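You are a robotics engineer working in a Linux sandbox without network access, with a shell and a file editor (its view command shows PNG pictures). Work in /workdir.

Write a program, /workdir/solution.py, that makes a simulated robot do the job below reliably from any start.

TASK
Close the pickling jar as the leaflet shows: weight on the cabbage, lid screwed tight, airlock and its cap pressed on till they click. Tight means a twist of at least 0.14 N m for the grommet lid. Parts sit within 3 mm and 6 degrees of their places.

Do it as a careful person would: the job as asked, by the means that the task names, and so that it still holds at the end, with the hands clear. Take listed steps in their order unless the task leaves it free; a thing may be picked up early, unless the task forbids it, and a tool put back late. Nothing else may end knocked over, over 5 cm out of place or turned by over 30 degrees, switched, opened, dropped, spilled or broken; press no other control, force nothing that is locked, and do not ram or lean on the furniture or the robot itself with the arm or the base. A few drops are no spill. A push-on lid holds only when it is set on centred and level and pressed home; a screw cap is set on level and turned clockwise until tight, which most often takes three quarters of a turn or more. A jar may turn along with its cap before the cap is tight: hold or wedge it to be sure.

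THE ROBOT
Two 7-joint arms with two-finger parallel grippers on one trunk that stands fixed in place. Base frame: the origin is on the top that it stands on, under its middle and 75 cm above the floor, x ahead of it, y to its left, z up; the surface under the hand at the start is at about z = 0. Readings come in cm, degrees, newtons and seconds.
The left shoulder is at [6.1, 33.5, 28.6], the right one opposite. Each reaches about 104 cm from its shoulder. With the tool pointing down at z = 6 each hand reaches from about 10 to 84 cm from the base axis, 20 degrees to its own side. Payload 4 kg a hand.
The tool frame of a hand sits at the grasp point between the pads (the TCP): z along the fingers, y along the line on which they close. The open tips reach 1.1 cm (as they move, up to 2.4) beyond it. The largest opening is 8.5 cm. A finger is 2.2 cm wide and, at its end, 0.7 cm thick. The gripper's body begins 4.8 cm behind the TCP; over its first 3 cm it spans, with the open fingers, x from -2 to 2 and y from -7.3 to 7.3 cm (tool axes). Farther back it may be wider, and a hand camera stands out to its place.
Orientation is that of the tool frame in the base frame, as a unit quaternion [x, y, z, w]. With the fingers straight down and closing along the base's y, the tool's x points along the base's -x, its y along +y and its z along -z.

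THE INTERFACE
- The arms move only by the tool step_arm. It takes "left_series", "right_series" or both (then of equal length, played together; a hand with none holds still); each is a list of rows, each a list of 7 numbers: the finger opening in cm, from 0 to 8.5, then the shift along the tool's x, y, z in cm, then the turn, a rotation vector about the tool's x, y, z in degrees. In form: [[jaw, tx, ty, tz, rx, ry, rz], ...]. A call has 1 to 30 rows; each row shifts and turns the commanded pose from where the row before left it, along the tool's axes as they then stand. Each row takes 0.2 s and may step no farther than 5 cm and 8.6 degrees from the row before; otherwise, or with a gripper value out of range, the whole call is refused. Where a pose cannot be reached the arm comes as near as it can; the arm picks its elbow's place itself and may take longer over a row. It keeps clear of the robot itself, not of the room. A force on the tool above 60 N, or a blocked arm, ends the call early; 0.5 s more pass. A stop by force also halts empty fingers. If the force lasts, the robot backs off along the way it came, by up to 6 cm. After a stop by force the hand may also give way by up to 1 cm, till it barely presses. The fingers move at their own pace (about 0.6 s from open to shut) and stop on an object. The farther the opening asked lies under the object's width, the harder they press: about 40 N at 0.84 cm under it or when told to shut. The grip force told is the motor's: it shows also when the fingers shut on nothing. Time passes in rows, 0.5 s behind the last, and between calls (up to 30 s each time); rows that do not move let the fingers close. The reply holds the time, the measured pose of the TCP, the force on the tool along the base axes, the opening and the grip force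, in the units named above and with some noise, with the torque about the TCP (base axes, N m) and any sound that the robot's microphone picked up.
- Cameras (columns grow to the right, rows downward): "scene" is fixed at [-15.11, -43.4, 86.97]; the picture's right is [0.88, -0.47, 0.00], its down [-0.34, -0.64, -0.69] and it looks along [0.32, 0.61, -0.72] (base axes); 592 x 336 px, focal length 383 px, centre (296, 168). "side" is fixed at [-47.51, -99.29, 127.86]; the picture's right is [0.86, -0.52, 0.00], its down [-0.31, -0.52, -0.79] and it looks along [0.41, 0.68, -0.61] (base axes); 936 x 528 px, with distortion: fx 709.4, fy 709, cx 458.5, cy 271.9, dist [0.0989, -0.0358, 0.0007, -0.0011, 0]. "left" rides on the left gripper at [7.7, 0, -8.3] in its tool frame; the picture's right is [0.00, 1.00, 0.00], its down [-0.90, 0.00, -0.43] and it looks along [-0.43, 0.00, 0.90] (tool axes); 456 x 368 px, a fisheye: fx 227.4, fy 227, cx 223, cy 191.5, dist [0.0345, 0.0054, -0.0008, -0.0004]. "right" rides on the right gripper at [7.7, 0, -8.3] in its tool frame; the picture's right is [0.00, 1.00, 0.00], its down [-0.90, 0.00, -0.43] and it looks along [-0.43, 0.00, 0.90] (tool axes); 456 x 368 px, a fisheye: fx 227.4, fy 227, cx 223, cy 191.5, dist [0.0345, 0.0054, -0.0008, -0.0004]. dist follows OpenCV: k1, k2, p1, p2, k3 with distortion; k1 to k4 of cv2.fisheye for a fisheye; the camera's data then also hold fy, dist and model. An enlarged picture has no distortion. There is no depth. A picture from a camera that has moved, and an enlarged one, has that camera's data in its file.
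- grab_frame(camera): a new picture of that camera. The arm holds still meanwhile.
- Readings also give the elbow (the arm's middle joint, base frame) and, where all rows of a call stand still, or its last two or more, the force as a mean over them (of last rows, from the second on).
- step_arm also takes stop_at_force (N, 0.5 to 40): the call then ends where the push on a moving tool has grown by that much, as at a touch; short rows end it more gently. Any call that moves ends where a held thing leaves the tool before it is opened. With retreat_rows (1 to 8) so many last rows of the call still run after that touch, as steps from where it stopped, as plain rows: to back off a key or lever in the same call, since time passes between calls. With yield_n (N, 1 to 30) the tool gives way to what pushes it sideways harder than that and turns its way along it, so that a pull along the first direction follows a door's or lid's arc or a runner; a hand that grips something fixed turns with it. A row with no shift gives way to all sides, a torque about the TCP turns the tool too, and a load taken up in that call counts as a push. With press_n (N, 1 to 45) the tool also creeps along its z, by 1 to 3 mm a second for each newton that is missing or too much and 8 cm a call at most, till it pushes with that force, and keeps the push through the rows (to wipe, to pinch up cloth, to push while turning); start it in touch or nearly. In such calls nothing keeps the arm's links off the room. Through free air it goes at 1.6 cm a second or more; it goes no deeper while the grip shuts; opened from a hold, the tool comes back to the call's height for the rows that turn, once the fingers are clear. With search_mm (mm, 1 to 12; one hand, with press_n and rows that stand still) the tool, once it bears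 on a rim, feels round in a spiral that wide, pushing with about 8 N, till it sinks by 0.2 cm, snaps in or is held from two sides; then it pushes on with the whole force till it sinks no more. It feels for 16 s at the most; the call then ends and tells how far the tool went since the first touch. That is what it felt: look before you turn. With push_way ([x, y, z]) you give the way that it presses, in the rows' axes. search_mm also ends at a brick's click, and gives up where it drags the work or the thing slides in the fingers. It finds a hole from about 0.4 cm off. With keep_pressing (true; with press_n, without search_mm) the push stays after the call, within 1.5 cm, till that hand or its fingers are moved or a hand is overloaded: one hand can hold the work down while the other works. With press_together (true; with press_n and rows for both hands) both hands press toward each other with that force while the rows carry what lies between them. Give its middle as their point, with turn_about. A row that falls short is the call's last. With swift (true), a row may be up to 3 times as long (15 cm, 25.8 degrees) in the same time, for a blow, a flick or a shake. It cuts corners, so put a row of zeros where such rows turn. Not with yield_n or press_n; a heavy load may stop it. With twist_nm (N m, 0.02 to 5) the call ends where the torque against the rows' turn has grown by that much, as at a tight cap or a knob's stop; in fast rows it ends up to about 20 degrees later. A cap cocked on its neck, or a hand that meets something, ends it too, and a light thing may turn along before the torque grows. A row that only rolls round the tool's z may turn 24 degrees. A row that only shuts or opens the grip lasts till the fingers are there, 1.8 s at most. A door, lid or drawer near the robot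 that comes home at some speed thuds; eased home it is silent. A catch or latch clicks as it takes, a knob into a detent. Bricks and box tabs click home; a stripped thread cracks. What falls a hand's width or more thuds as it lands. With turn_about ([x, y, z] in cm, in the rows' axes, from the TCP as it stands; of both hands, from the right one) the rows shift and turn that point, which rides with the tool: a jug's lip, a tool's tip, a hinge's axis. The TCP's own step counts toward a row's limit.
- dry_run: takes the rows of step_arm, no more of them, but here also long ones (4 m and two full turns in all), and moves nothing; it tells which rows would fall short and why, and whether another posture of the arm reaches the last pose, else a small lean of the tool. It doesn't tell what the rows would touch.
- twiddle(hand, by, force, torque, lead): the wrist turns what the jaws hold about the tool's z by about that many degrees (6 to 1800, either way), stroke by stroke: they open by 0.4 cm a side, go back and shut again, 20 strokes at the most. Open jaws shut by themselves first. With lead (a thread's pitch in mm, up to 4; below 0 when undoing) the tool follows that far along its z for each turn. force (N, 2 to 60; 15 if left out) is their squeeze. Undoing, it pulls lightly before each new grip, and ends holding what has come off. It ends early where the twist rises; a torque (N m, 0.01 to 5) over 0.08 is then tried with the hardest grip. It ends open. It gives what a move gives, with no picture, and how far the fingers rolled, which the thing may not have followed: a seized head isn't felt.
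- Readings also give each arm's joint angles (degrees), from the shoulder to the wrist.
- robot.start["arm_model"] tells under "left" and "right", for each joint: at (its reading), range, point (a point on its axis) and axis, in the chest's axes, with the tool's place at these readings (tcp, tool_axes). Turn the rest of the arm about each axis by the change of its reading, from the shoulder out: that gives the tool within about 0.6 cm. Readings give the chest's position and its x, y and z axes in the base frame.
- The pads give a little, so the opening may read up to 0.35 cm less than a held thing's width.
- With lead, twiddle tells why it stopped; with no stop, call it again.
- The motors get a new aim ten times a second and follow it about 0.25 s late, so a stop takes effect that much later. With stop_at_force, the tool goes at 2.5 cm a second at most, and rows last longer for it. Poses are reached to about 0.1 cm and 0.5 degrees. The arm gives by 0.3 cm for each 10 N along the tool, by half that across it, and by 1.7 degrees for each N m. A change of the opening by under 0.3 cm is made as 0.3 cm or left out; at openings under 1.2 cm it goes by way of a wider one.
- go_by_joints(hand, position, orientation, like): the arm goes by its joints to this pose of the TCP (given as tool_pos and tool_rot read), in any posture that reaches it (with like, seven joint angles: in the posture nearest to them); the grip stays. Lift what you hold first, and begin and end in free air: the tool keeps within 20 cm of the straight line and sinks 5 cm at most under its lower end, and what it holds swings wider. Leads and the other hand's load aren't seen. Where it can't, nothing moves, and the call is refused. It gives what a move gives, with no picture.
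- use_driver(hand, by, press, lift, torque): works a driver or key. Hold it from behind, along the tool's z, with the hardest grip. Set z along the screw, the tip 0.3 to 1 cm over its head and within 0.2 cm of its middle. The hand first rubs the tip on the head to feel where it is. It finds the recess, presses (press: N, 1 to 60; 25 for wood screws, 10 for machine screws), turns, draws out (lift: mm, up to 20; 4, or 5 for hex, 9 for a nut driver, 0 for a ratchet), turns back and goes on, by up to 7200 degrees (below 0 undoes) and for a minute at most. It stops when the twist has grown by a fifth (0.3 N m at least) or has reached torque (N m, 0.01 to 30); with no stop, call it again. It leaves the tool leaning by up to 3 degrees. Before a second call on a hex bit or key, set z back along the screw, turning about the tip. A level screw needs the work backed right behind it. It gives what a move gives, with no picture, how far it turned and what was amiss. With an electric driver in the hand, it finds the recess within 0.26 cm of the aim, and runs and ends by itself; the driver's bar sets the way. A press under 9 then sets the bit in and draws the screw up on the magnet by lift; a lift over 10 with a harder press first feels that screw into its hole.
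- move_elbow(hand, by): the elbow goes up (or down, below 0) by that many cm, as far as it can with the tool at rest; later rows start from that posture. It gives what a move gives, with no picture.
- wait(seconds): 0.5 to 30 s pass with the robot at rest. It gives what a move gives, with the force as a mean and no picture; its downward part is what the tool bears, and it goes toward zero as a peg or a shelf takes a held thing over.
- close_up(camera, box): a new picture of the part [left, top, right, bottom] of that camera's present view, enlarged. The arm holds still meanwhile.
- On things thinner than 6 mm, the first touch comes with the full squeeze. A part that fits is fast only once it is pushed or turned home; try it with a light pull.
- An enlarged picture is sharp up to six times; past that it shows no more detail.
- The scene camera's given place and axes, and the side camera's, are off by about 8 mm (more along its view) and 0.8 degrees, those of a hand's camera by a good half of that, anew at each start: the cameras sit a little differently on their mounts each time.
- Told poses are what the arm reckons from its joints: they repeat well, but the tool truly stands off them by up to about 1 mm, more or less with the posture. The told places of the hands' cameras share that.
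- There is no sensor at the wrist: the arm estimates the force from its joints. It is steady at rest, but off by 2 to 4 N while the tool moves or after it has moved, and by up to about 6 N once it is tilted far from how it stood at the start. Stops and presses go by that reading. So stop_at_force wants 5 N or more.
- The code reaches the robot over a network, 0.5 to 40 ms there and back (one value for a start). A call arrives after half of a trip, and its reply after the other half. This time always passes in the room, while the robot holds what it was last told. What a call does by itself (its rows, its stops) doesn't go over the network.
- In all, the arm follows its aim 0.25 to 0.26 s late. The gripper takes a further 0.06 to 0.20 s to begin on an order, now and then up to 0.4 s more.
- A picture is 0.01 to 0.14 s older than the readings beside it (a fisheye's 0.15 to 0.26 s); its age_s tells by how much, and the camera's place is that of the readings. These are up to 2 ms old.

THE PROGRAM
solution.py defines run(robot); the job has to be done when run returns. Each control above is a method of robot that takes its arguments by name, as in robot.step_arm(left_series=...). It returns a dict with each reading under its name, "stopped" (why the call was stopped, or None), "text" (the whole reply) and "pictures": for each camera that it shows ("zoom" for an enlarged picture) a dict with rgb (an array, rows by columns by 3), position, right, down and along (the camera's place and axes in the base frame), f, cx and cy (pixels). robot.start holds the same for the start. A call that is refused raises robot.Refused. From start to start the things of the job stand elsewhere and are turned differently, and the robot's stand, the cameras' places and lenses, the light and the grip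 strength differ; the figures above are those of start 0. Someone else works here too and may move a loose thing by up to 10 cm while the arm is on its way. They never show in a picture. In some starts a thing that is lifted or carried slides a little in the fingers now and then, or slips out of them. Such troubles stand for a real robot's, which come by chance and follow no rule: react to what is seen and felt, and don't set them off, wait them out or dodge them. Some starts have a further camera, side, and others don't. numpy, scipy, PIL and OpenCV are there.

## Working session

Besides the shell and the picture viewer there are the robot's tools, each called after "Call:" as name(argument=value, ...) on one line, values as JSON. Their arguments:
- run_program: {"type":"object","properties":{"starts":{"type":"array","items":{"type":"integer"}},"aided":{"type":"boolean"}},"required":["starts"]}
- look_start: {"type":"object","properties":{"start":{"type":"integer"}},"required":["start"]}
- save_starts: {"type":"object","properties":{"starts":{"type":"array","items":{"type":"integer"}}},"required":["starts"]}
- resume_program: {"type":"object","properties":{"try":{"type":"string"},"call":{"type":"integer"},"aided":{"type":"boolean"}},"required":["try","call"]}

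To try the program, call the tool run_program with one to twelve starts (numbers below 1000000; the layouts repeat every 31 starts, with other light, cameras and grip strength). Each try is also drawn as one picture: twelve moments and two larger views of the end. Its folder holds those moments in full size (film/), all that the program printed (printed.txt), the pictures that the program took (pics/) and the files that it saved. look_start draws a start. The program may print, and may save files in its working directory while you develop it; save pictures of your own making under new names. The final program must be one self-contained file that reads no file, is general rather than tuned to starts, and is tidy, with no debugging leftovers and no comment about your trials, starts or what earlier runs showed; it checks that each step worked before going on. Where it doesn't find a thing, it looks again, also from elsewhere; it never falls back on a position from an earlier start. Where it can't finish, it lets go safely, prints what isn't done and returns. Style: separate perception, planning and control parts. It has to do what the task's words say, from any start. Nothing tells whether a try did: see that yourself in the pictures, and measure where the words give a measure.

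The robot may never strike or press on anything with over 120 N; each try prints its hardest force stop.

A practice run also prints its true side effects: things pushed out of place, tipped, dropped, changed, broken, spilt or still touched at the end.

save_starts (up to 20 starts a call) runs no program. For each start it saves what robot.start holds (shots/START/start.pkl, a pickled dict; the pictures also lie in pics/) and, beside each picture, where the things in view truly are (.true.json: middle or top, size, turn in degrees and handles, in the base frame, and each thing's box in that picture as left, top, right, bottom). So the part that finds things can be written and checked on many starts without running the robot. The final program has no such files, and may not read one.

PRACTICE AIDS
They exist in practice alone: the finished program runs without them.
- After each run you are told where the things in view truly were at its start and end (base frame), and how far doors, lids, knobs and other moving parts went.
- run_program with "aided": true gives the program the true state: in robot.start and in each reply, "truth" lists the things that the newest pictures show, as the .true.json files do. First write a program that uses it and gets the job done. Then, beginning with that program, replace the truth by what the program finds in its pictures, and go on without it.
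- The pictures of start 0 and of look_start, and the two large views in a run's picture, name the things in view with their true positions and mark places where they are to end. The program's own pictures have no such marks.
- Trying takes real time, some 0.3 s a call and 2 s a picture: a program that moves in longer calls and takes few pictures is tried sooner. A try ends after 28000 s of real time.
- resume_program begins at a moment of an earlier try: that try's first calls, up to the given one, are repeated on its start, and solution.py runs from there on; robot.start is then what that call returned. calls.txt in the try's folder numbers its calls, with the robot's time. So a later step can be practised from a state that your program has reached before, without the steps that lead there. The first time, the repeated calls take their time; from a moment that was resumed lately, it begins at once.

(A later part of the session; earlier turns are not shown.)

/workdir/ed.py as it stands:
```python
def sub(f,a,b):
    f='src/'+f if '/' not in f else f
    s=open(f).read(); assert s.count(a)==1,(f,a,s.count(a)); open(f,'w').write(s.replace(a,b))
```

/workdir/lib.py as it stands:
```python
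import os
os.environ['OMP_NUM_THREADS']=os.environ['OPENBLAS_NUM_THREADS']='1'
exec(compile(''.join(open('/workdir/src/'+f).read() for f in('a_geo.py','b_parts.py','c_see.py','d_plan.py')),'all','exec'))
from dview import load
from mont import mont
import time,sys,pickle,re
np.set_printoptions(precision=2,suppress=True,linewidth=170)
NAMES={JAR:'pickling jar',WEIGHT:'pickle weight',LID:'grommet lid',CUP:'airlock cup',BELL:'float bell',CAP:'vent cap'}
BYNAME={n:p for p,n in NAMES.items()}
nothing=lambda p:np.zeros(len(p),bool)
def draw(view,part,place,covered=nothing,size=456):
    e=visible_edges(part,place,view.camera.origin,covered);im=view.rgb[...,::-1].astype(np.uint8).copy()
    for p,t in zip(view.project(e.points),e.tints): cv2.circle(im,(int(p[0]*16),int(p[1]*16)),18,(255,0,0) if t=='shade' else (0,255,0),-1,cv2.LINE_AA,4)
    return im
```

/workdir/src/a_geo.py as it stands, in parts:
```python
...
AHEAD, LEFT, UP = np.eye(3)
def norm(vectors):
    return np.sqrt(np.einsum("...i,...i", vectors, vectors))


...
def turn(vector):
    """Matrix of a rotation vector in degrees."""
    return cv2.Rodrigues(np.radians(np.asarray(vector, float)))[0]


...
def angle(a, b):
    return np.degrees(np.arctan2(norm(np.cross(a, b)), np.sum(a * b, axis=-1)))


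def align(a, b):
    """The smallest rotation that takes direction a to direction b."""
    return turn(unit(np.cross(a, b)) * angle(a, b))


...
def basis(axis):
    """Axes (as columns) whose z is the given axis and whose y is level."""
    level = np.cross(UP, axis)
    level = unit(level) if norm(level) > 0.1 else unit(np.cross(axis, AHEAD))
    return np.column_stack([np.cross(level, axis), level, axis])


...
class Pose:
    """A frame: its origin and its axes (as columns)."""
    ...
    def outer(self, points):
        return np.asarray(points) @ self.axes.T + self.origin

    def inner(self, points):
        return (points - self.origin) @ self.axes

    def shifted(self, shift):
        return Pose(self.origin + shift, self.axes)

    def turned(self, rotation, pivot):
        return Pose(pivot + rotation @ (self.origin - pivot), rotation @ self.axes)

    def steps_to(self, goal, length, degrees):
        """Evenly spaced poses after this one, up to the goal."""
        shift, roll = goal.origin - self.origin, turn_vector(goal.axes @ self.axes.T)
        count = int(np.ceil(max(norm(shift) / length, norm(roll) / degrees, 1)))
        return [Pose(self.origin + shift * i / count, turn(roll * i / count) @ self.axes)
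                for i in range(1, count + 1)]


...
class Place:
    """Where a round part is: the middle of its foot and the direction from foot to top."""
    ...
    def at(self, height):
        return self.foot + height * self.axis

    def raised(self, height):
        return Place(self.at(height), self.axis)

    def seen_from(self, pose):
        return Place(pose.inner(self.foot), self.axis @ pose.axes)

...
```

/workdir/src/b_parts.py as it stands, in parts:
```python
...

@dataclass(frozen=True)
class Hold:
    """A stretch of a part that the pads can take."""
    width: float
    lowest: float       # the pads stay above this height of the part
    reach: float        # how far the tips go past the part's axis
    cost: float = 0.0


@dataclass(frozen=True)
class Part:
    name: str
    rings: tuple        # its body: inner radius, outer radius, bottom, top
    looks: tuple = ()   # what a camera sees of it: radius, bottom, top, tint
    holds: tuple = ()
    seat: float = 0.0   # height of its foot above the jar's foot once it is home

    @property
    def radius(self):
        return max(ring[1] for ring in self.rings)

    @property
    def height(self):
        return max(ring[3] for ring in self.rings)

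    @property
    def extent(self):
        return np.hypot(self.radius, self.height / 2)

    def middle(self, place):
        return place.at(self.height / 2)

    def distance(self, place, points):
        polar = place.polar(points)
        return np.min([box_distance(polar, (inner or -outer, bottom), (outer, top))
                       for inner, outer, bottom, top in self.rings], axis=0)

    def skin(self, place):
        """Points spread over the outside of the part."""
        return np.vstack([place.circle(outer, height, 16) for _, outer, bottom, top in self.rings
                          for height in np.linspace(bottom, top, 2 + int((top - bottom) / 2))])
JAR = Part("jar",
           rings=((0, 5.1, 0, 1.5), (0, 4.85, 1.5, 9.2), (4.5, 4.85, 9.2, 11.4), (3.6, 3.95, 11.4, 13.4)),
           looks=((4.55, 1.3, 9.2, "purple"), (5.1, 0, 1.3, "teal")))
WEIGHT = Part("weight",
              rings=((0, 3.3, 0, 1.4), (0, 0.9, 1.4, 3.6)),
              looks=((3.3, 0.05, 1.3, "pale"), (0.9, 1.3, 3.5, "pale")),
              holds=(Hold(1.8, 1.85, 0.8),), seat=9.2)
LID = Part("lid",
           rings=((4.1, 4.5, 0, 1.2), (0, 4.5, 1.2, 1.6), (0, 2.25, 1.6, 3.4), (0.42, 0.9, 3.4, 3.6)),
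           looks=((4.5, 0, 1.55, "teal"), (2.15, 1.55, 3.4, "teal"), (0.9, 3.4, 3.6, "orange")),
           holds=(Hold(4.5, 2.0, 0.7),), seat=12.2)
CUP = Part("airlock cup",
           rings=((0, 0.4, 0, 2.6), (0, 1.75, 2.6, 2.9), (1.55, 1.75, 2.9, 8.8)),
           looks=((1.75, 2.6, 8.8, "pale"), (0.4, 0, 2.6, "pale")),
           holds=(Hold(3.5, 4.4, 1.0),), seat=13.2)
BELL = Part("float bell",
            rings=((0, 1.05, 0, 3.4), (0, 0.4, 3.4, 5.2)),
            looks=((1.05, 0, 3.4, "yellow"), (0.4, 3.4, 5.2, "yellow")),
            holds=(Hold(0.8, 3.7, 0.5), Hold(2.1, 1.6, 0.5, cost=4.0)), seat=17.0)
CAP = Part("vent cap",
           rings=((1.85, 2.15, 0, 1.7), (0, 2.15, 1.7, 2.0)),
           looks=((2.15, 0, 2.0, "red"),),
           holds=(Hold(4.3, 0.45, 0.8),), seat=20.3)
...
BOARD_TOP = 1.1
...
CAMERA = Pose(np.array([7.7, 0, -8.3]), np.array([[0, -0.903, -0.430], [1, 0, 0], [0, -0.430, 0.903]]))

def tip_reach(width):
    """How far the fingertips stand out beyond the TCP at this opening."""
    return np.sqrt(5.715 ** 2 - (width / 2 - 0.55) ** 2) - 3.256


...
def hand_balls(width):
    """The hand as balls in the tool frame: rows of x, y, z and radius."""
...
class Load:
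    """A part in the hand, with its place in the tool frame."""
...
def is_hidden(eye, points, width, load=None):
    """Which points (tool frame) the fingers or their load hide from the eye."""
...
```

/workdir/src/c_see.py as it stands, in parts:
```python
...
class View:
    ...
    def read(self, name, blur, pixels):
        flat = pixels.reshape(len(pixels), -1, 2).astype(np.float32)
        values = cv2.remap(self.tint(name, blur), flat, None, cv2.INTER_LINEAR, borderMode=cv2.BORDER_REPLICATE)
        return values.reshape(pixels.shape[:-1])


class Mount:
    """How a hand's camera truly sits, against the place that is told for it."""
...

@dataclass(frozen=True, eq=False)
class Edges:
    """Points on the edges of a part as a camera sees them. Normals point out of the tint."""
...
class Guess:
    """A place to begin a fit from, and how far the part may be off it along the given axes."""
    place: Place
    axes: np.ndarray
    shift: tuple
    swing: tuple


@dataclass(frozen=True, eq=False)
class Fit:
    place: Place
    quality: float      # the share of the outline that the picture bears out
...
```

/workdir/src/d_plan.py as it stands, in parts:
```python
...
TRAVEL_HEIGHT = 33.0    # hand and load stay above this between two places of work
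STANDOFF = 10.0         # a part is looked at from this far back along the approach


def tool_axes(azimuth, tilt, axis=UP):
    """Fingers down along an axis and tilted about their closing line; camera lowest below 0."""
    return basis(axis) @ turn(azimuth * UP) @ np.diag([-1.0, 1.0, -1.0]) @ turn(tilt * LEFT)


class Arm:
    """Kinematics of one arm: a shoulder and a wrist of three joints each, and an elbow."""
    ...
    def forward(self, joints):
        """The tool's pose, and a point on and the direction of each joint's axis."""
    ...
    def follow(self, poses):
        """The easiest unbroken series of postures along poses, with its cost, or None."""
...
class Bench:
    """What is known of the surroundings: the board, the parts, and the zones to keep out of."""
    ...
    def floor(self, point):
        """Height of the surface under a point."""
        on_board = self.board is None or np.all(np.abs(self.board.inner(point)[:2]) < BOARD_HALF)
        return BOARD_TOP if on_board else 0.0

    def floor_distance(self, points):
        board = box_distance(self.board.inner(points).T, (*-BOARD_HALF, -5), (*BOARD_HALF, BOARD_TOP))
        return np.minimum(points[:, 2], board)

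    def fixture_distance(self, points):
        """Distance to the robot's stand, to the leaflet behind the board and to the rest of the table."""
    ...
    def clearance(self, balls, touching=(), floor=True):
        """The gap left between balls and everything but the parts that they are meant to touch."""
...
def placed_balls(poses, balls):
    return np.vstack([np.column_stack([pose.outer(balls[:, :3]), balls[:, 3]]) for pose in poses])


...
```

```bash
cd /workdir
python3 - <<'E'
from ed import sub
sub('b_parts.py','((4.55, 1.3, 9.2, "purple"), (5.1, 0, 1.3, "teal"))','((4.6, 1.3, 9.2, "purple"), (5.16, 0.3, 1.3, "teal"))')
sub('b_parts.py','((3.3, 0.05, 1.3, "pale"), (0.9, 1.3, 3.5, "pale"))','((3.3, 0.25, 1.2, "pale"), (0.9, 1.2, 3.45, "pale"))')
sub('b_parts.py','((4.5, 0, 1.55, "teal"), (2.15, 1.55, 3.4, "teal"), (0.9, 3.4, 3.6, "orange"))','((4.5, 0.15, 1.6, "teal"), (2.15, 1.6, 3.4, "teal"), (0.92, 3.4, 3.6, "orange"))')
sub('b_parts.py','((1.75, 2.6, 8.8, "pale"), (0.4, 0, 2.6, "pale"))','((1.73, 2.65, 8.8, "pale"), (0.4, 0.07, 2.65, "pale"))')
sub('b_parts.py','((1.05, 0, 3.4, "yellow"), (0.4, 3.4, 5.2, "yellow"))','((1.05, 0.03, 3.35, "yellow"), (0.4, 3.35, 5.18, "yellow"))')
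sub('b_parts.py','((2.15, 0, 2.0, "red"),)','((2.15, 0.1, 1.96, "red"),)')
s=open('src/d_plan.py').read()
a=s.index('@dataclass(frozen=True, eq=False)\nclass Grasp')
s=s[:a]+'''@dataclass(frozen=True)
class Grasp:
    """How a part is taken: where along it, and at what tilt of the fingers against its axis."""
    part: Part
    hold: Hold
    tilt: float
    skew: float = 0.0   # a lying part may be met at a slant; it swings into line as the fingers close

    @property
    def opening(self):
        return self.hold.width + (1.5 if self.part is BELL else 2.0) + abs(self.skew) / 16

    def pose(self, place, azimuth):
        axes = tool_axes(azimuth, self.tilt, place.axis)
        tilt = np.radians(abs(self.tilt))
        centre = place.at(self.hold.lowest + self.hold.reach * np.cos(tilt) + 1.1 * np.sin(tilt))
        pose = Pose(centre + (self.hold.reach - tip_reach(self.hold.width)) * axes[:, 2], axes)
        return pose.turned(turn(self.skew * UP), centre)

    def load(self):
        place = Place(np.zeros(3), UP)
        return Load(self.part, place.seen_from(replace(self, skew=0).pose(place, 0)), self.hold.width)


def cheapest(options, check, count=1):
    """The best results of check over (cost, option) pairs, which are tried in order of their cost."""
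    found = []
    for cost, option in sorted(options, key=lambda entry: entry[0]):
        if len(found) >= count + 9 or (len(found) >= count and cost + 0.7 > found[count - 1][0]):
            break
        route = check(option)
        if route is not None:
            found.append((cost + route.cost, option, route))
            found.sort(key=lambda entry: entry[0])
    return [(option, replace(route, cost=cost)) for cost, option, route in found[:count]]


class Planner:
    """Finds grasps, viewpoints and routes that the arm can reach and that touch nothing."""

    def __init__(self, bench):
        self.bench = bench

    def route(self, arm, poses, width, load=None, touching=(), wanted=1.0):
        """Check a series of poses, led in from the travelling height. None if it cannot be done."""
        hand = hand_balls(round(width, 1))
        if self.bench.clearance(placed_balls(poses[-1:], hand), touching) < 0:
            return None
        lowest = lowest_point(poses[0], width, load)
        poses = [poses[0].shifted(max(0, TRAVEL_HEIGHT - lowest) * UP), *poses]
        dense = poses[:1] + [step for a, b in zip(poses, poses[1:]) for step in a.steps_to(b, 2.5, 15.0)]
        followed = arm.follow(dense)
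        if followed is None:
            return None
        cost, path = followed
        balls = np.vstack([placed_balls(dense, hand), *(arm.balls(joints) for joints in path[::-3])])
        if self.bench.clearance(balls, touching) < 0:
            return None
        if load and self.bench.clearance(placed_balls(dense, load.balls()), (load.part, *touching), False) < -0.25:
            return None
        gap = self.bench.clearance(balls[balls[:, 3] > 0.3], touching)
        return Route(arm, poses, path[0], cost + 2 * max(0, wanted - gap) / wanted)

    def deliveries(self, arm, load, count=1):
        """Routes that bring a held part straight down onto its seat, or as near as it may be let go."""
        part = load.part
        seat = self.bench.places[JAR].raised(part.seat)
        hand = hand_balls(round(load.width + 1, 1))

        def check(azimuth):
            for drop in np.arange(0, part.drop + 0.01, 0.3):
                pose = load.pose_for(seat.raised(drop), azimuth)
                if self.bench.clearance(placed_balls([pose], hand), (part,)) > 0:
                    route = self.route(arm, [pose], load.width, None, (part,), wanted=1.5)
                    return route and replace(route, cost=route.cost + drop / 3)
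            return None

        return [route for _, route in cheapest([(0, 140 * i) for i in range(18)], check, count)]

    def set_downs(self, arm, load, count=1):
        """Routes that put a held part down on a free spot of the board."""
        part, bench = load.part, self.bench
        rests = [(0, UP, 0.0)] if part is not CUP else []
        if part in (CUP, BELL):
            rests += [(1, axis, part.radius) for axis in (AHEAD, LEFT, -AHEAD, -LEFT)]
        options = []
        for across, along in itertools.product((-7, -2, 3, 8), range(-20, 21, 5)):
            spot = bench.board.outer((across, along, BOARD_TOP))
            room = bench.clearance(np.array([[*spot[:2], 3.0, part.extent]]), (part,), False)
            cramp = max(0, 9 - room) / 2 + max(0, 30 - norm((spot - arm.shoulder)[:2])) / 8
            for (cost, axis, height), azimuth in itertools.product(rests if room > 2 else [], range(0, 360, 30)):
                place = Place(spot + height * UP - (axis * part.height / 2 if height else 0), axis)
                pose = load.pose_for(place, azimuth)
                options.append((cost + cramp + (angle(pose.axes[:, 2], -UP) / 40) ** 2, (place, pose)))
        return cheapest(options, lambda option: self.route(arm, [option[1]], load.width + 2, load, (part,)), count)

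    def pickups(self, arms, part, onward, count=3):
        """Ways to take a part from which onward(arm, load) finds a route: (grasp, route) pairs."""
        place, known = self.bench.places[part], {}

        def check(option):
            arm, grasp, pose, way = option
            load = grasp.load()
            route = self.route(arm, [pose.shifted(6 * way), pose], grasp.opening, load, (part,))
            if route is None or not self.fits_round(grasp, place, route.poses[-2], pose):
                return None
            key = (arm, grasp.hold, grasp.tilt)
            if key not in known:
                known[key] = onward(arm, load)
            return replace(route, cost=route.cost + known[key][0].cost) if known[key] else None

        options = []
        tilts = (0, 5, 10, 15, 20, 27, 35, 45, 55, 65, 78, 90, 100, 110, 120)
        skews = (0, 20, -20, 35, -35) if part in (CUP, BELL) and place.tilt > 60 else (0,)
        for hold, tilt, skew in itertools.product(part.holds, {*tilts, *(-tilt for tilt in tilts)}, skews):
            grasp = Grasp(part, hold, tilt, skew)
            for azimuth in range(0, 360, 15):
                axes = tool_axes(azimuth, tilt, place.axis)
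                lean, roll = angle(axes[:, 2], -UP), abs(angle(axes[:, 1], UP) - 90)
                if lean > 60 or roll > 35:
                    continue
                pose = grasp.pose(place, azimuth)
                cost = hold.cost + roll / 12 + (lean / 35) ** 2 + abs(tilt) / 25 + (tilt > 40) + abs(skew) / 8
                for arm, extra in arms:
                    options.append((cost + extra, (arm, grasp, pose, UP)))
                    if lean > 8:
                        options.append((cost + extra + 0.3, (arm, grasp, pose, -pose.axes[:, 2])))
        return [(option[1], route) for option, route in cheapest(options, check, count)]

    def fits_round(self, grasp, place, start, pose):
        """Whether the open fingers get round the part, and close, without meeting it or the floor."""
        coming = placed_balls(start.steps_to(pose, 1.0, 15.0), hand_balls(round(grasp.opening, 1)))
        closed = placed_balls([pose], hand_balls(grasp.hold.width))
        return ((grasp.part.distance(place, coming[:, :3]) - coming[:, 3]).min() > 0
                and (self.bench.floor_distance(closed[:, :3]) - closed[:, 3]).min() > 0)

    def viewpoint(self, arm, part, choices, width, load=None, distance=22.0, then=(), touching=()):
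        """A route to a pose from which the hand's camera sees a part clearly, and on through further poses.

        choices lists (cost, tool axes).
        """
        place = self.bench.places[part]
        skin, middle = part.skin(place), place.at(part.height * 0.6)
        others = [(other, there) for other, there in self.bench.places.items()
                  if other is not (load and load.part) and norm((there.foot - place.foot)[:2]) > 2]

        def check(pose):
            if is_hidden(CAMERA.origin, pose.inner(skin), width, load).mean() > 0.03:
                return None
            route = self.route(arm, [pose, *then], width, load, touching, wanted=0.5 if then else 3.0)
            if route is None or self.bench.clearance(placed_balls([pose], hand_balls(round(width, 1)))) < 1:
                return None
            eye = pose.outer(CAMERA.origin)
            rays = (eye + (skin - eye) * np.linspace(0.2, 0.95, 24)[:, None, None]).reshape(-1, 3)
            gaps = np.min([self.bench.fixture_distance(rays), *(other.distance(there, rays) for other, there in others)], axis=0)
            return replace(route, cost=route.cost + 10 * (gaps < 0).reshape(24, -1).any(axis=0).mean())

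        options, best_slant = [], 36 if part is JAR else 18
        for (cost, axes), upward, sideways, extra in itertools.product(choices, (0, 9, 18, 27), (0, -22, 22), (0, 6, 12, 20)):
            way = axes @ CAMERA.axes @ turn(upward * AHEAD) @ turn(sideways * LEFT) @ UP
            slant = angle(way, -UP)
            if slant < 62:
                pose = Pose(middle - (distance + extra) * way - axes @ CAMERA.origin, axes)
                options.append((cost + extra / 6 + abs(sideways) / 30 + ((slant - best_slant) / 18) ** 2, pose))
        found = cheapest(options, check)
        return found[0][1] if found else None

    def strokes(self, arms, count=3):
        """Ways to turn the lid clockwise by its knob: (grasp, sweep) and route."""
        place = self.bench.places[LID]

        def check(option):
            arm, grasp, azimuth, sweep = option
            poses = [grasp.pose(place, azimuth - turned) for turned in range(0, sweep + 1, 15)]
            return self.route(arm, poses, grasp.opening, None, (LID,), wanted=3.0)

        options = [(extra + abs(tilt) / 4 + (150 - sweep) / 40, (arm, Grasp(LID, LID.holds[0], tilt), azimuth, sweep))
                   for arm, extra in arms for tilt in (0, 5, -5, 10, -10, 20, -20, 30, -30)
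                   for sweep in (150, 90, 45) for azimuth in range(0, 360, 30)]
        return [(option[1], option[3], route) for option, route in cheapest(options, check, count)]

    def swing_is_clear(self, arm, start, goal, width, load):
        """Whether hand and load stay clear while the joints go evenly from start to goal."""
        poses = [arm.forward(joints)[0] for joints in np.linspace(start, goal, 25)]
        return self.bench.clearance(placed_balls(poses, body_balls(width, load)), (load.part,) if load else ()) > 0.5

'''
s=s.replace('''STANDOFF = 10.0         # a part is looked at from this far back along the approach
''','')
s=s.replace('''@dataclass(frozen=True, eq=False)
class Route''','''def body_balls(width, load):
    hand = hand_balls(round(width, 1))
    return hand if load is None else np.vstack([hand, load.balls()])


def lowest_point(pose, width, load):
    balls = placed_balls([pose], body_balls(width, load))
    return (balls[:, 2] - balls[:, 3]).min()


@dataclass(frozen=True, eq=False)
class Route''')
open('src/d_plan.py','w').write(s)
sub('b_parts.py','''    place: Place

    def balls(self):''','''    place: Place
    width: float

    def pose_for(self, goal, azimuth):
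        """The tool pose that puts the part at a place, turned about its axis by azimuth."""
        axes = basis(goal.axis) @ turn(azimuth * UP) @ align(-self.place.axis * [1, 1, 1], UP).T
        return Pose(goal.foot - axes @ self.place.foot, axes)

    def balls(self):''')
sub('b_parts.py','''        axes = basis(goal.axis) @ turn(azimuth * UP) @ align(-self.place.axis * [1, 1, 1], UP).T
''','''        axes = tool_axes(azimuth, 0, goal.axis) @ align(self.place.axis, -UP)
''')
sub('d_plan.py','''def tool_axes(azimuth, tilt, axis=UP):
    """Fingers down along an axis and tilted about their closing line; camera lowest below 0."""
    return basis(axis) @ turn(azimuth * UP) @ np.diag([-1.0, 1.0, -1.0]) @ turn(tilt * LEFT)


''','')
sub('b_parts.py','''def tip_reach(''','''def tool_axes(azimuth, tilt, axis=UP):
    """Fingers down along an axis and tilted about their closing line; below 0 the camera is the lower side."""
    return basis(axis) @ turn(azimuth * UP) @ np.diag([-1.0, 1.0, -1.0]) @ turn(tilt * LEFT)


def tip_reach(''')
sub('b_parts.py','''foot once it is home
''','''foot once it is home
    drop: float = 0.0   # how far above its seat it may be let go
''')
sub('b_parts.py','seat=9.2)','seat=9.2, drop=0.9)')
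sub('b_parts.py','seat=17.0)','seat=17.0, drop=4.2)')
E
python3 t4.py . | cut -c1-150; cat > t2.py <<'E'
from lib import *
PL=pickle.load(open('places.pkl','rb'));st=pickle.load(open('shots/0/start.pkl','rb'))
for d in load('01[67]*'):
    if len(sys.argv)>1 and d['name'].split('s')[1] not in sys.argv[1:]: continue
    b=Bench();b.board=Pose(np.array([*d['truth']['pickling board']['centre'][:2],0]),np.eye(3))
    b.places={p:Place(*PL[d['name']][n]) for p,n in NAMES.items()};b.places[JAR]=Place(np.array([*b.places[JAR].foot[:2],1.1]),UP)
    arms=[(Arm(st,'right'),0),(Arm(st,'left'),1.5)];P=Planner(b);out=[]
    for p in(WEIGHT,LID,CUP,BELL,CAP):
        t=time.time();r=P.pickups(arms,p,P.deliveries,1);tag=''
        if not r: tag='RELOC';r=P.pickups(arms,p,lambda a,l:[x[1] for x in P.set_downs(a,l)],1)
        if r:
            g,ro=r[0];out.append('%s %s%s t%d%s%s c%.1f %.0fs'%(p.name[-4:],tag,ro.arm.side[0],g.tilt,'*' if g.hold.cost else '','k%d'%g.skew if g.skew else '',ro.cost,time.time()-t))
        else: out.append(p.name+' NONE %.0fs'%(time.time()-t))
        b.places[p]=b.places[JAR].raised(p.seat)
        if p is LID:
            r=P.strokes(arms,1); out.append('stroke %s t%d %d c%.1f'%(r[0][2].arm.side[0],r[0][0].tilt,r[0][1],r[0][2].cost) if r else 'NOSTROKE')
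    print(d['name'],' | '.join(out),flush=True)
E
timeout 500 python3 t2.py
```

```text
far airlock cup      15 mean [ 0.02  0.01  0.02 -0.42] max [0.33 0.21 0.21 1.5 ] qmin 0.91 smin 0.69 scale 1.001+-0.005 t 0.5
far float bell       16 mean [ 0.02  0.01  0.04 -0.29] max [0.35 0.16 0.1  2.05] qmin 0.97 smin 0.68 scale 1.010+-0.007 t 0.4
far grommet lid      14 mean [-0.01 -0.03  0.07  0.09] max [0.31 0.18 0.13 0.18] qmin 1.00 smin 0.81 scale 1.004+-0.003 t 0.2
far pickle weight    14 mean [-0.05 -0.02  0.02  0.06] max [0.2  0.45 0.06 0.11] qmin 0.98 smin 0.76 scale 1.002+-0.002 t 0.1
far pickling jar     20 mean [-0.02 -0.05  0.11  0.13] max [0.21 0.46 0.17 0.34] qmin 0.66 smin 0.44 scale 1.013+-0.007 t 0.1
far vent cap         15 mean [-0.01 -0.01  0.06 -0.05] max [0.15 0.45 0.34 1.48] qmin 0.98 smin 0.81 scale 1.004+-0.003 t 0.1
near airlock cup     14 mean [ 0.    0.02 -0.01 -0.8 ] max [0.18 0.14 0.09 1.69] qmin 0.96 smin 0.76 scale 0.999+-0.004 t 0.5
near float bell      14 mean [0.02 0.01 0.04 0.33] max [0.14 0.11 0.5  7.49] qmin 0.98 smin 0.68 scale 1.000+-0.007 t 0.5
near grommet lid     70 mean [ 0.01 -0.02 -0.01  0.07] max [0.19 0.41 0.06 0.15] qmin 0.97 smin 0.80 scale 0.999+-0.002 t 0.2
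near pickle weight   14 mean [-0.01 -0.   -0.03  0.04] max [0.15 0.11 0.06 0.08] qmin 1.00 smin 0.78 scale 0.997+-0.001 t 0.1
near pickling jar    28 mean [-0.02 -0.02  0.05  0.14] max [0.25 0.27 0.3  0.47] qmin 0.45 smin 0.21 scale 1.003+-0.007 t 0.1
near vent cap        14 mean [-0.02 -0.02 -0.03 -0.08] max [0.14 0.25 0.09 0.55] qmin 1.00 smin 0.89 scale 0.998+-0.004 t 0.1
24
016s11 ight r t0 c3.8 1s | lid r t0 c3.2 1s | stroke r t0 150 c1.0 |  cup l t-90k-20 c9.4 3s | float bell NONE 10s |  cap r t35 c3.9 1s
016s4 ight r t-10 c2.9 2s | lid r t-5 c2.7 1s | stroke r t-10 150 c4.3 |  cup r t-65 c6.1 2s | bell r t0 c1.2 1s |  cap r t-20 c3.5 1s
017s31 ight r t5 c2.5 1s | lid r t0 c0.4 0s | stroke r t0 150 c0.0 |  cup r t-78 c5.1 2s | bell r t-10 c1.6 1s |  cap r t-15 c2.0 2s
017s32 ight r t0 c4.6 1s | lid r t0 c3.0 1s | stroke r t0 150 c1.1 |  cup l t-78 c6.0 2s | bell r t5 c2.2 2s |  cap r t0 c1.9 0s
017s34 ight r t0 c2.5 0s | lid r t0 c0.3 0s | stroke r t0 150 c0.0 |  cup r t-78 c4.7 1s | bell r t0 c3.1 0s |  cap r t-20 c2.5 1s
017s36 ight r t0 c3.9 0s | lid r t0 c1.6 1s | stroke r t0 150 c1.1 |  cup l t-90 c7.1 2s | bell r t-5 c2.0 2s |  cap r t0 c2.2 0s
017s39 ight r t-5 c3.0 1s | lid r t0 c1.2 0s | stroke r t0 150 c0.0 |  cup r t-78 c4.7 1s | bell r t0 c0.6 0s |  cap l t-20 c3.9 1s
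017s40 ight r t-10 c2.8 2s | lid r t-5 c3.1 1s | stroke r t-5 150 c3.4 |  cup l t-78k35 c10.3 2s | bell l t-27 c4.9 2s |  cap r t35 c5.1 2s
017s43 ight r t0 c1.8 0s | lid r t0 c0.2 0s | stroke r t0 150 c0.0 |  cup r t-100k20 c12.6 2s | bell r t-5 c2.7 1s |  cap r t-15 c2.8 1s
017s44 ight r t0 c2.3 0s | lid r t0 c0.3 0s | stroke r t0 150 c0.0 |  cup r t-78 c5.0 2s | float bell NONE 10s |  cap r t0 c0.0 0s
017s45 ight r t0 c1.9 0s | lid r t0 c0.4 0s | stroke r t0 150 c0.0 | airlock cup NONE 6s | bell r t-90 c7.7 4s |  cap r t0 c3.2 0s
017s46 ight r t0 c0.9 0s | lid r t10 c1.0 1s | stroke r t0 150 c0.0 |  cup r t-90 c5.5 2s | bell r t-100k-20 c11.2 6s |  cap r t0 c2.3 0s
017s47 ight r t0 c3.3 1s | lid r t0 c0.5 0s | stroke r t0 150 c0.5 |  cup r t-35 c5.5 2s | float bell NONE 11s |  cap r t-27 c3.4 1s
017s48 ight r t-10 c2.8 2s | lid r t-5 c3.1 1s | stroke r t-10 150 c4.4 |  cup l t-78 c6.5 2s | bell r t-27 c3.9 2s |  cap r t27 c3.7 1s
```

```bash
cd /workdir && ls && wc -l src/* && cat src/a_geo.py src/b_parts.py
```

```text
cal.pkl
cam.py
dview.py
e1.py
ed.py
grid.py
kin.py
lib.py
mont.py
ov.py
pics
places.pkl
runs
shots
showlog.py
solution.py
src
st0.py
start0
t1.py
t2.py
t3.py
t4.py
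t5.py
truth.py
v
xbase.py
  130 src/a_geo.py
  146 src/b_parts.py
  321 src/c_see.py
  342 src/d_plan.py
   37 src/dev_data.py
  139 src/e_ctl.py
 1115 total
"""Close a pickling jar: weight, screw lid, airlock cup, float bell and vent cap.

Lengths are in cm, angles in degrees, forces in N and torques in N m.
The file holds, in this order: geometry, models, perception, planning, control and the job.
"""
import itertools
from dataclasses import dataclass, replace
from functools import lru_cache, reduce

import cv2
import numpy as np
from scipy.optimize import least_squares
from scipy.spatial.transform import Rotation


# ======================================================================================
# Geometry
# ======================================================================================

AHEAD, LEFT, UP = np.eye(3)


def norm(vectors):
    return np.sqrt(np.einsum("...i,...i", vectors, vectors))


def unit(vectors):
    return vectors / np.maximum(norm(vectors), 1e-9)[..., None]


def turn(vector):
    """Matrix of a rotation vector in degrees."""
    return cv2.Rodrigues(np.radians(np.asarray(vector, float)))[0]


def turn_vector(matrix):
    return np.degrees(Rotation.from_matrix(matrix).as_rotvec())


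def angle(a, b):
    return np.degrees(np.arctan2(norm(np.cross(a, b)), np.sum(a * b, axis=-1)))


def align(a, b):
    """The smallest rotation that takes direction a to direction b."""
    return turn(unit(np.cross(a, b)) * angle(a, b))


def heading(azimuth):
    return turn(azimuth * UP) @ AHEAD


def basis(axis):
    """Axes (as columns) whose z is the given axis and whose y is level."""
    level = np.cross(UP, axis)
    level = unit(level) if norm(level) > 0.1 else unit(np.cross(axis, AHEAD))
    return np.column_stack([np.cross(level, axis), level, axis])


def box_distance(coordinates, low, high):
    """Signed distance to a box along the axes; the points come as one array per coordinate."""
    excess = [np.maximum(a - values, values - b) for values, a, b in zip(coordinates, low, high)]
    return np.sqrt(sum(np.maximum(e, 0) ** 2 for e in excess)) + np.minimum(reduce(np.maximum, excess), 0)


def line_distance(points, start, end):
    way = np.subtract(end, start)
    share = np.clip((points - start) @ way / (way @ way), 0, 1)
    return norm(points - start - share[..., None] * way)


@dataclass(frozen=True, eq=False)
class Pose:
    """A frame: its origin and its axes (as columns)."""
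    origin: np.ndarray
    axes: np.ndarray

    def outer(self, points):
        return np.asarray(points) @ self.axes.T + self.origin

    def inner(self, points):
        return (points - self.origin) @ self.axes

    def shifted(self, shift):
        return Pose(self.origin + shift, self.axes)

    def turned(self, rotation, pivot):
        return Pose(pivot + rotation @ (self.origin - pivot), rotation @ self.axes)

    def steps_to(self, goal, length, degrees):
        """Evenly spaced poses after this one, up to the goal."""
        shift, roll = goal.origin - self.origin, turn_vector(goal.axes @ self.axes.T)
        count = int(np.ceil(max(norm(shift) / length, norm(roll) / degrees, 1)))
        return [Pose(self.origin + shift * i / count, turn(roll * i / count) @ self.axes)
                for i in range(1, count + 1)]


@dataclass(frozen=True, eq=False)
class Place:
    """Where a round part is: the middle of its foot and the direction from foot to top."""
    foot: np.ndarray
    axis: np.ndarray

    def at(self, height):
        return self.foot + height * self.axis

    def raised(self, height):
        return Place(self.at(height), self.axis)

    def seen_from(self, pose):
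        return Place(pose.inner(self.foot), self.axis @ pose.axes)

    def carried_by(self, pose):
        return Place(pose.outer(self.foot), pose.axes @ self.axis)

    def polar(self, points):
        """Radius and height of points in the part's own frame."""
        offset = points - self.foot
        height = offset @ self.axis
        return np.sqrt(np.maximum(norm(offset) ** 2 - height ** 2, 0)), height

    def circle(self, radius, height, count):
        phase = np.linspace(0, 2 * np.pi, count, endpoint=False)
        spokes = np.column_stack([np.cos(phase), np.sin(phase)]) @ basis(self.axis)[:, :2].T
        return self.at(height) + radius * spokes

    @property
    def tilt(self):
        return angle(self.axis, UP)


# ======================================================================================
# Models of the parts and of the hand
# ======================================================================================

@dataclass(frozen=True)
class Hold:
    """A stretch of a part that the pads can take."""
    width: float
    lowest: float       # the pads stay above this height of the part
    reach: float        # how far the tips go past the part's axis
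    cost: float = 0.0


@dataclass(frozen=True)
class Part:
    name: str
    rings: tuple        # its body: inner radius, outer radius, bottom, top
    looks: tuple = ()   # what a camera sees of it: radius, bottom, top, tint
    holds: tuple = ()
    seat: float = 0.0   # height of its foot above the jar's foot once it is home
    drop: float = 0.0   # how far above its seat it may be let go

    @property
    def radius(self):
        return max(ring[1] for ring in self.rings)

    @property
    def height(self):
        return max(ring[3] for ring in self.rings)

    @property
    def extent(self):
        return np.hypot(self.radius, self.height / 2)

    def middle(self, place):
        return place.at(self.height / 2)

    def distance(self, place, points):
        polar = place.polar(points)
        return np.min([box_distance(polar, (inner or -outer, bottom), (outer, top))
                       for inner, outer, bottom, top in self.rings], axis=0)

    def skin(self, place):
        """Points spread over the outside of the part."""
        return np.vstack([place.circle(outer, height, 16) for _, outer, bottom, top in self.rings
                          for height in np.linspace(bottom, top, 2 + int((top - bottom) / 2))])


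JAR = Part("jar",
           rings=((0, 5.1, 0, 1.5), (0, 4.85, 1.5, 9.2), (4.5, 4.85, 9.2, 11.4), (3.6, 3.95, 11.4, 13.4)),
           looks=((4.6, 1.3, 9.2, "purple"), (5.16, 0.3, 1.3, "teal")))
WEIGHT = Part("weight",
              rings=((0, 3.3, 0, 1.4), (0, 0.9, 1.4, 3.6)),
              looks=((3.3, 0.25, 1.2, "pale"), (0.9, 1.2, 3.45, "pale")),
              holds=(Hold(1.8, 1.85, 0.8),), seat=9.2, drop=0.9)
LID = Part("lid",
           rings=((4.1, 4.5, 0, 1.2), (0, 4.5, 1.2, 1.6), (0, 2.25, 1.6, 3.4), (0.42, 0.9, 3.4, 3.6)),
           looks=((4.5, 0.15, 1.6, "teal"), (2.15, 1.6, 3.4, "teal"), (0.92, 3.4, 3.6, "orange")),
           holds=(Hold(4.5, 2.0, 0.7),), seat=12.2)
CUP = Part("airlock cup",
           rings=((0, 0.4, 0, 2.6), (0, 1.75, 2.6, 2.9), (1.55, 1.75, 2.9, 8.8)),
           looks=((1.73, 2.65, 8.8, "pale"), (0.4, 0.07, 2.65, "pale")),
           holds=(Hold(3.5, 4.4, 1.0),), seat=13.2)
BELL = Part("float bell",
            rings=((0, 1.05, 0, 3.4), (0, 0.4, 3.4, 5.2)),
            looks=((1.05, 0.03, 3.35, "yellow"), (0.4, 3.35, 5.18, "yellow")),
            holds=(Hold(0.8, 3.7, 0.5), Hold(2.1, 1.6, 0.5, cost=4.0)), seat=17.0, drop=4.2)
CAP = Part("vent cap",
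           rings=((1.85, 2.15, 0, 1.7), (0, 2.15, 1.7, 2.0)),
           looks=((2.15, 0.1, 1.96, "red"),),
           holds=(Hold(4.3, 0.45, 0.8),), seat=20.3)
SOCKET = Part("socket", rings=((0, 1.4, 0, 3.0),))
PARTS = (JAR, LID, WEIGHT, CUP, BELL, CAP)

BOARD_HALF = np.array([13.5, 26.0])
BOARD_TOP = 1.1
SOCKET_AT = (-10.0, 19.5, BOARD_TOP)
OPEN = 8.5
CAMERA = Pose(np.array([7.7, 0, -8.3]), np.array([[0, -0.903, -0.430], [1, 0, 0], [0, -0.430, 0.903]]))


def tool_axes(azimuth, tilt, axis=UP):
    """Fingers down along an axis and tilted about their closing line; below 0 the camera is the lower side."""
    return basis(axis) @ turn(azimuth * UP) @ np.diag([-1.0, 1.0, -1.0]) @ turn(tilt * LEFT)


def tip_reach(width):
    """How far the fingertips stand out beyond the TCP at this opening."""
    return np.sqrt(5.715 ** 2 - (width / 2 - 0.55) ** 2) - 3.256


def hand_boxes(width):
    """The gripper as boxes in the tool frame: low corner, high corner, margin to keep."""
    tip, gap = tip_reach(width), width / 2
    finger = [((-1.1, gap, tip - 0.6), (1.1, gap + 0.8, tip), 0.2),
              ((-1.1, gap, tip - 3.8), (1.1, gap + 1.4, tip - 0.6), 0.2),
              ((-2.0, gap, tip - 6.0), (2.0, min(gap + 3.6, 7.4), tip - 3.8), 0.4),
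              ((-2.0, 0.0, -9.5), (2.0, 6.3 + 0.13 * width, -4.8), 0.5)]
    mirrored = [((low[0], -high[1], low[2]), (high[0], -low[1], high[2]), margin) for low, high, margin in finger]
    cameras = [((3.5, -1.5, -11.6), (9.8, 1.5, -8.2), 0.7), ((3.3, -4.6, -16.8), (8.0, 4.6, -14.0), 0.7),
               ((-5.6, -1.5, -12.0), (-2.0, 1.5, -8.0), 0.5)]
    return finger + mirrored + cameras


@lru_cache(maxsize=None)
def hand_balls(width):
    """The hand as balls in the tool frame: rows of x, y, z and radius."""
    balls = [(0, 0, -depth, 4.6) for depth in (11.5, 14, 17, 20, 23, 27)]
    for low, high, margin in hand_boxes(width):
        ticks = [np.linspace(a, b, 2 + int((b - a) / (0.5 + 3 * margin))) for a, b in zip(low, high)]
        balls += [(*point, margin) for point in itertools.product(*ticks)]
    return np.array(balls)


@dataclass(frozen=True, eq=False)
class Load:
    """A part in the hand, with its place in the tool frame."""
    part: Part
    place: Place
    width: float

    def pose_for(self, goal, azimuth):
        """The tool pose that puts the part at a place, turned about its axis by azimuth."""
        axes = tool_axes(azimuth, 0, goal.axis) @ align(self.place.axis, -UP)
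        return Pose(goal.foot - axes @ self.place.foot, axes)

    def balls(self):
        skin = self.part.skin(self.place)
        return np.column_stack([skin, np.full(len(skin), 0.5)])


def is_hidden(eye, points, width, load=None):
    """Which points (tool frame) the fingers or their load hide from the eye."""
    way = points - eye
    way = np.where(np.abs(way) < 1e-9, 1e-9, way)
    hidden = np.zeros(len(points), bool)
    for low, high, _ in hand_boxes(width)[:8]:
        near, far = (np.subtract(low, 0.15) - eye) / way, (np.add(high, 0.15) - eye) / way
        entry, leave = np.minimum(near, far).max(axis=1), np.maximum(near, far).min(axis=1)
        hidden |= (entry < leave) & (entry > 0) & (entry < 1)
    if load is not None:
        rays = eye + unit(way)[:, None] * np.arange(6, 20, 0.6)[:, None]
        hidden |= load.part.distance(load.place, rays).min(axis=1) < 0.5
    return hidden
```

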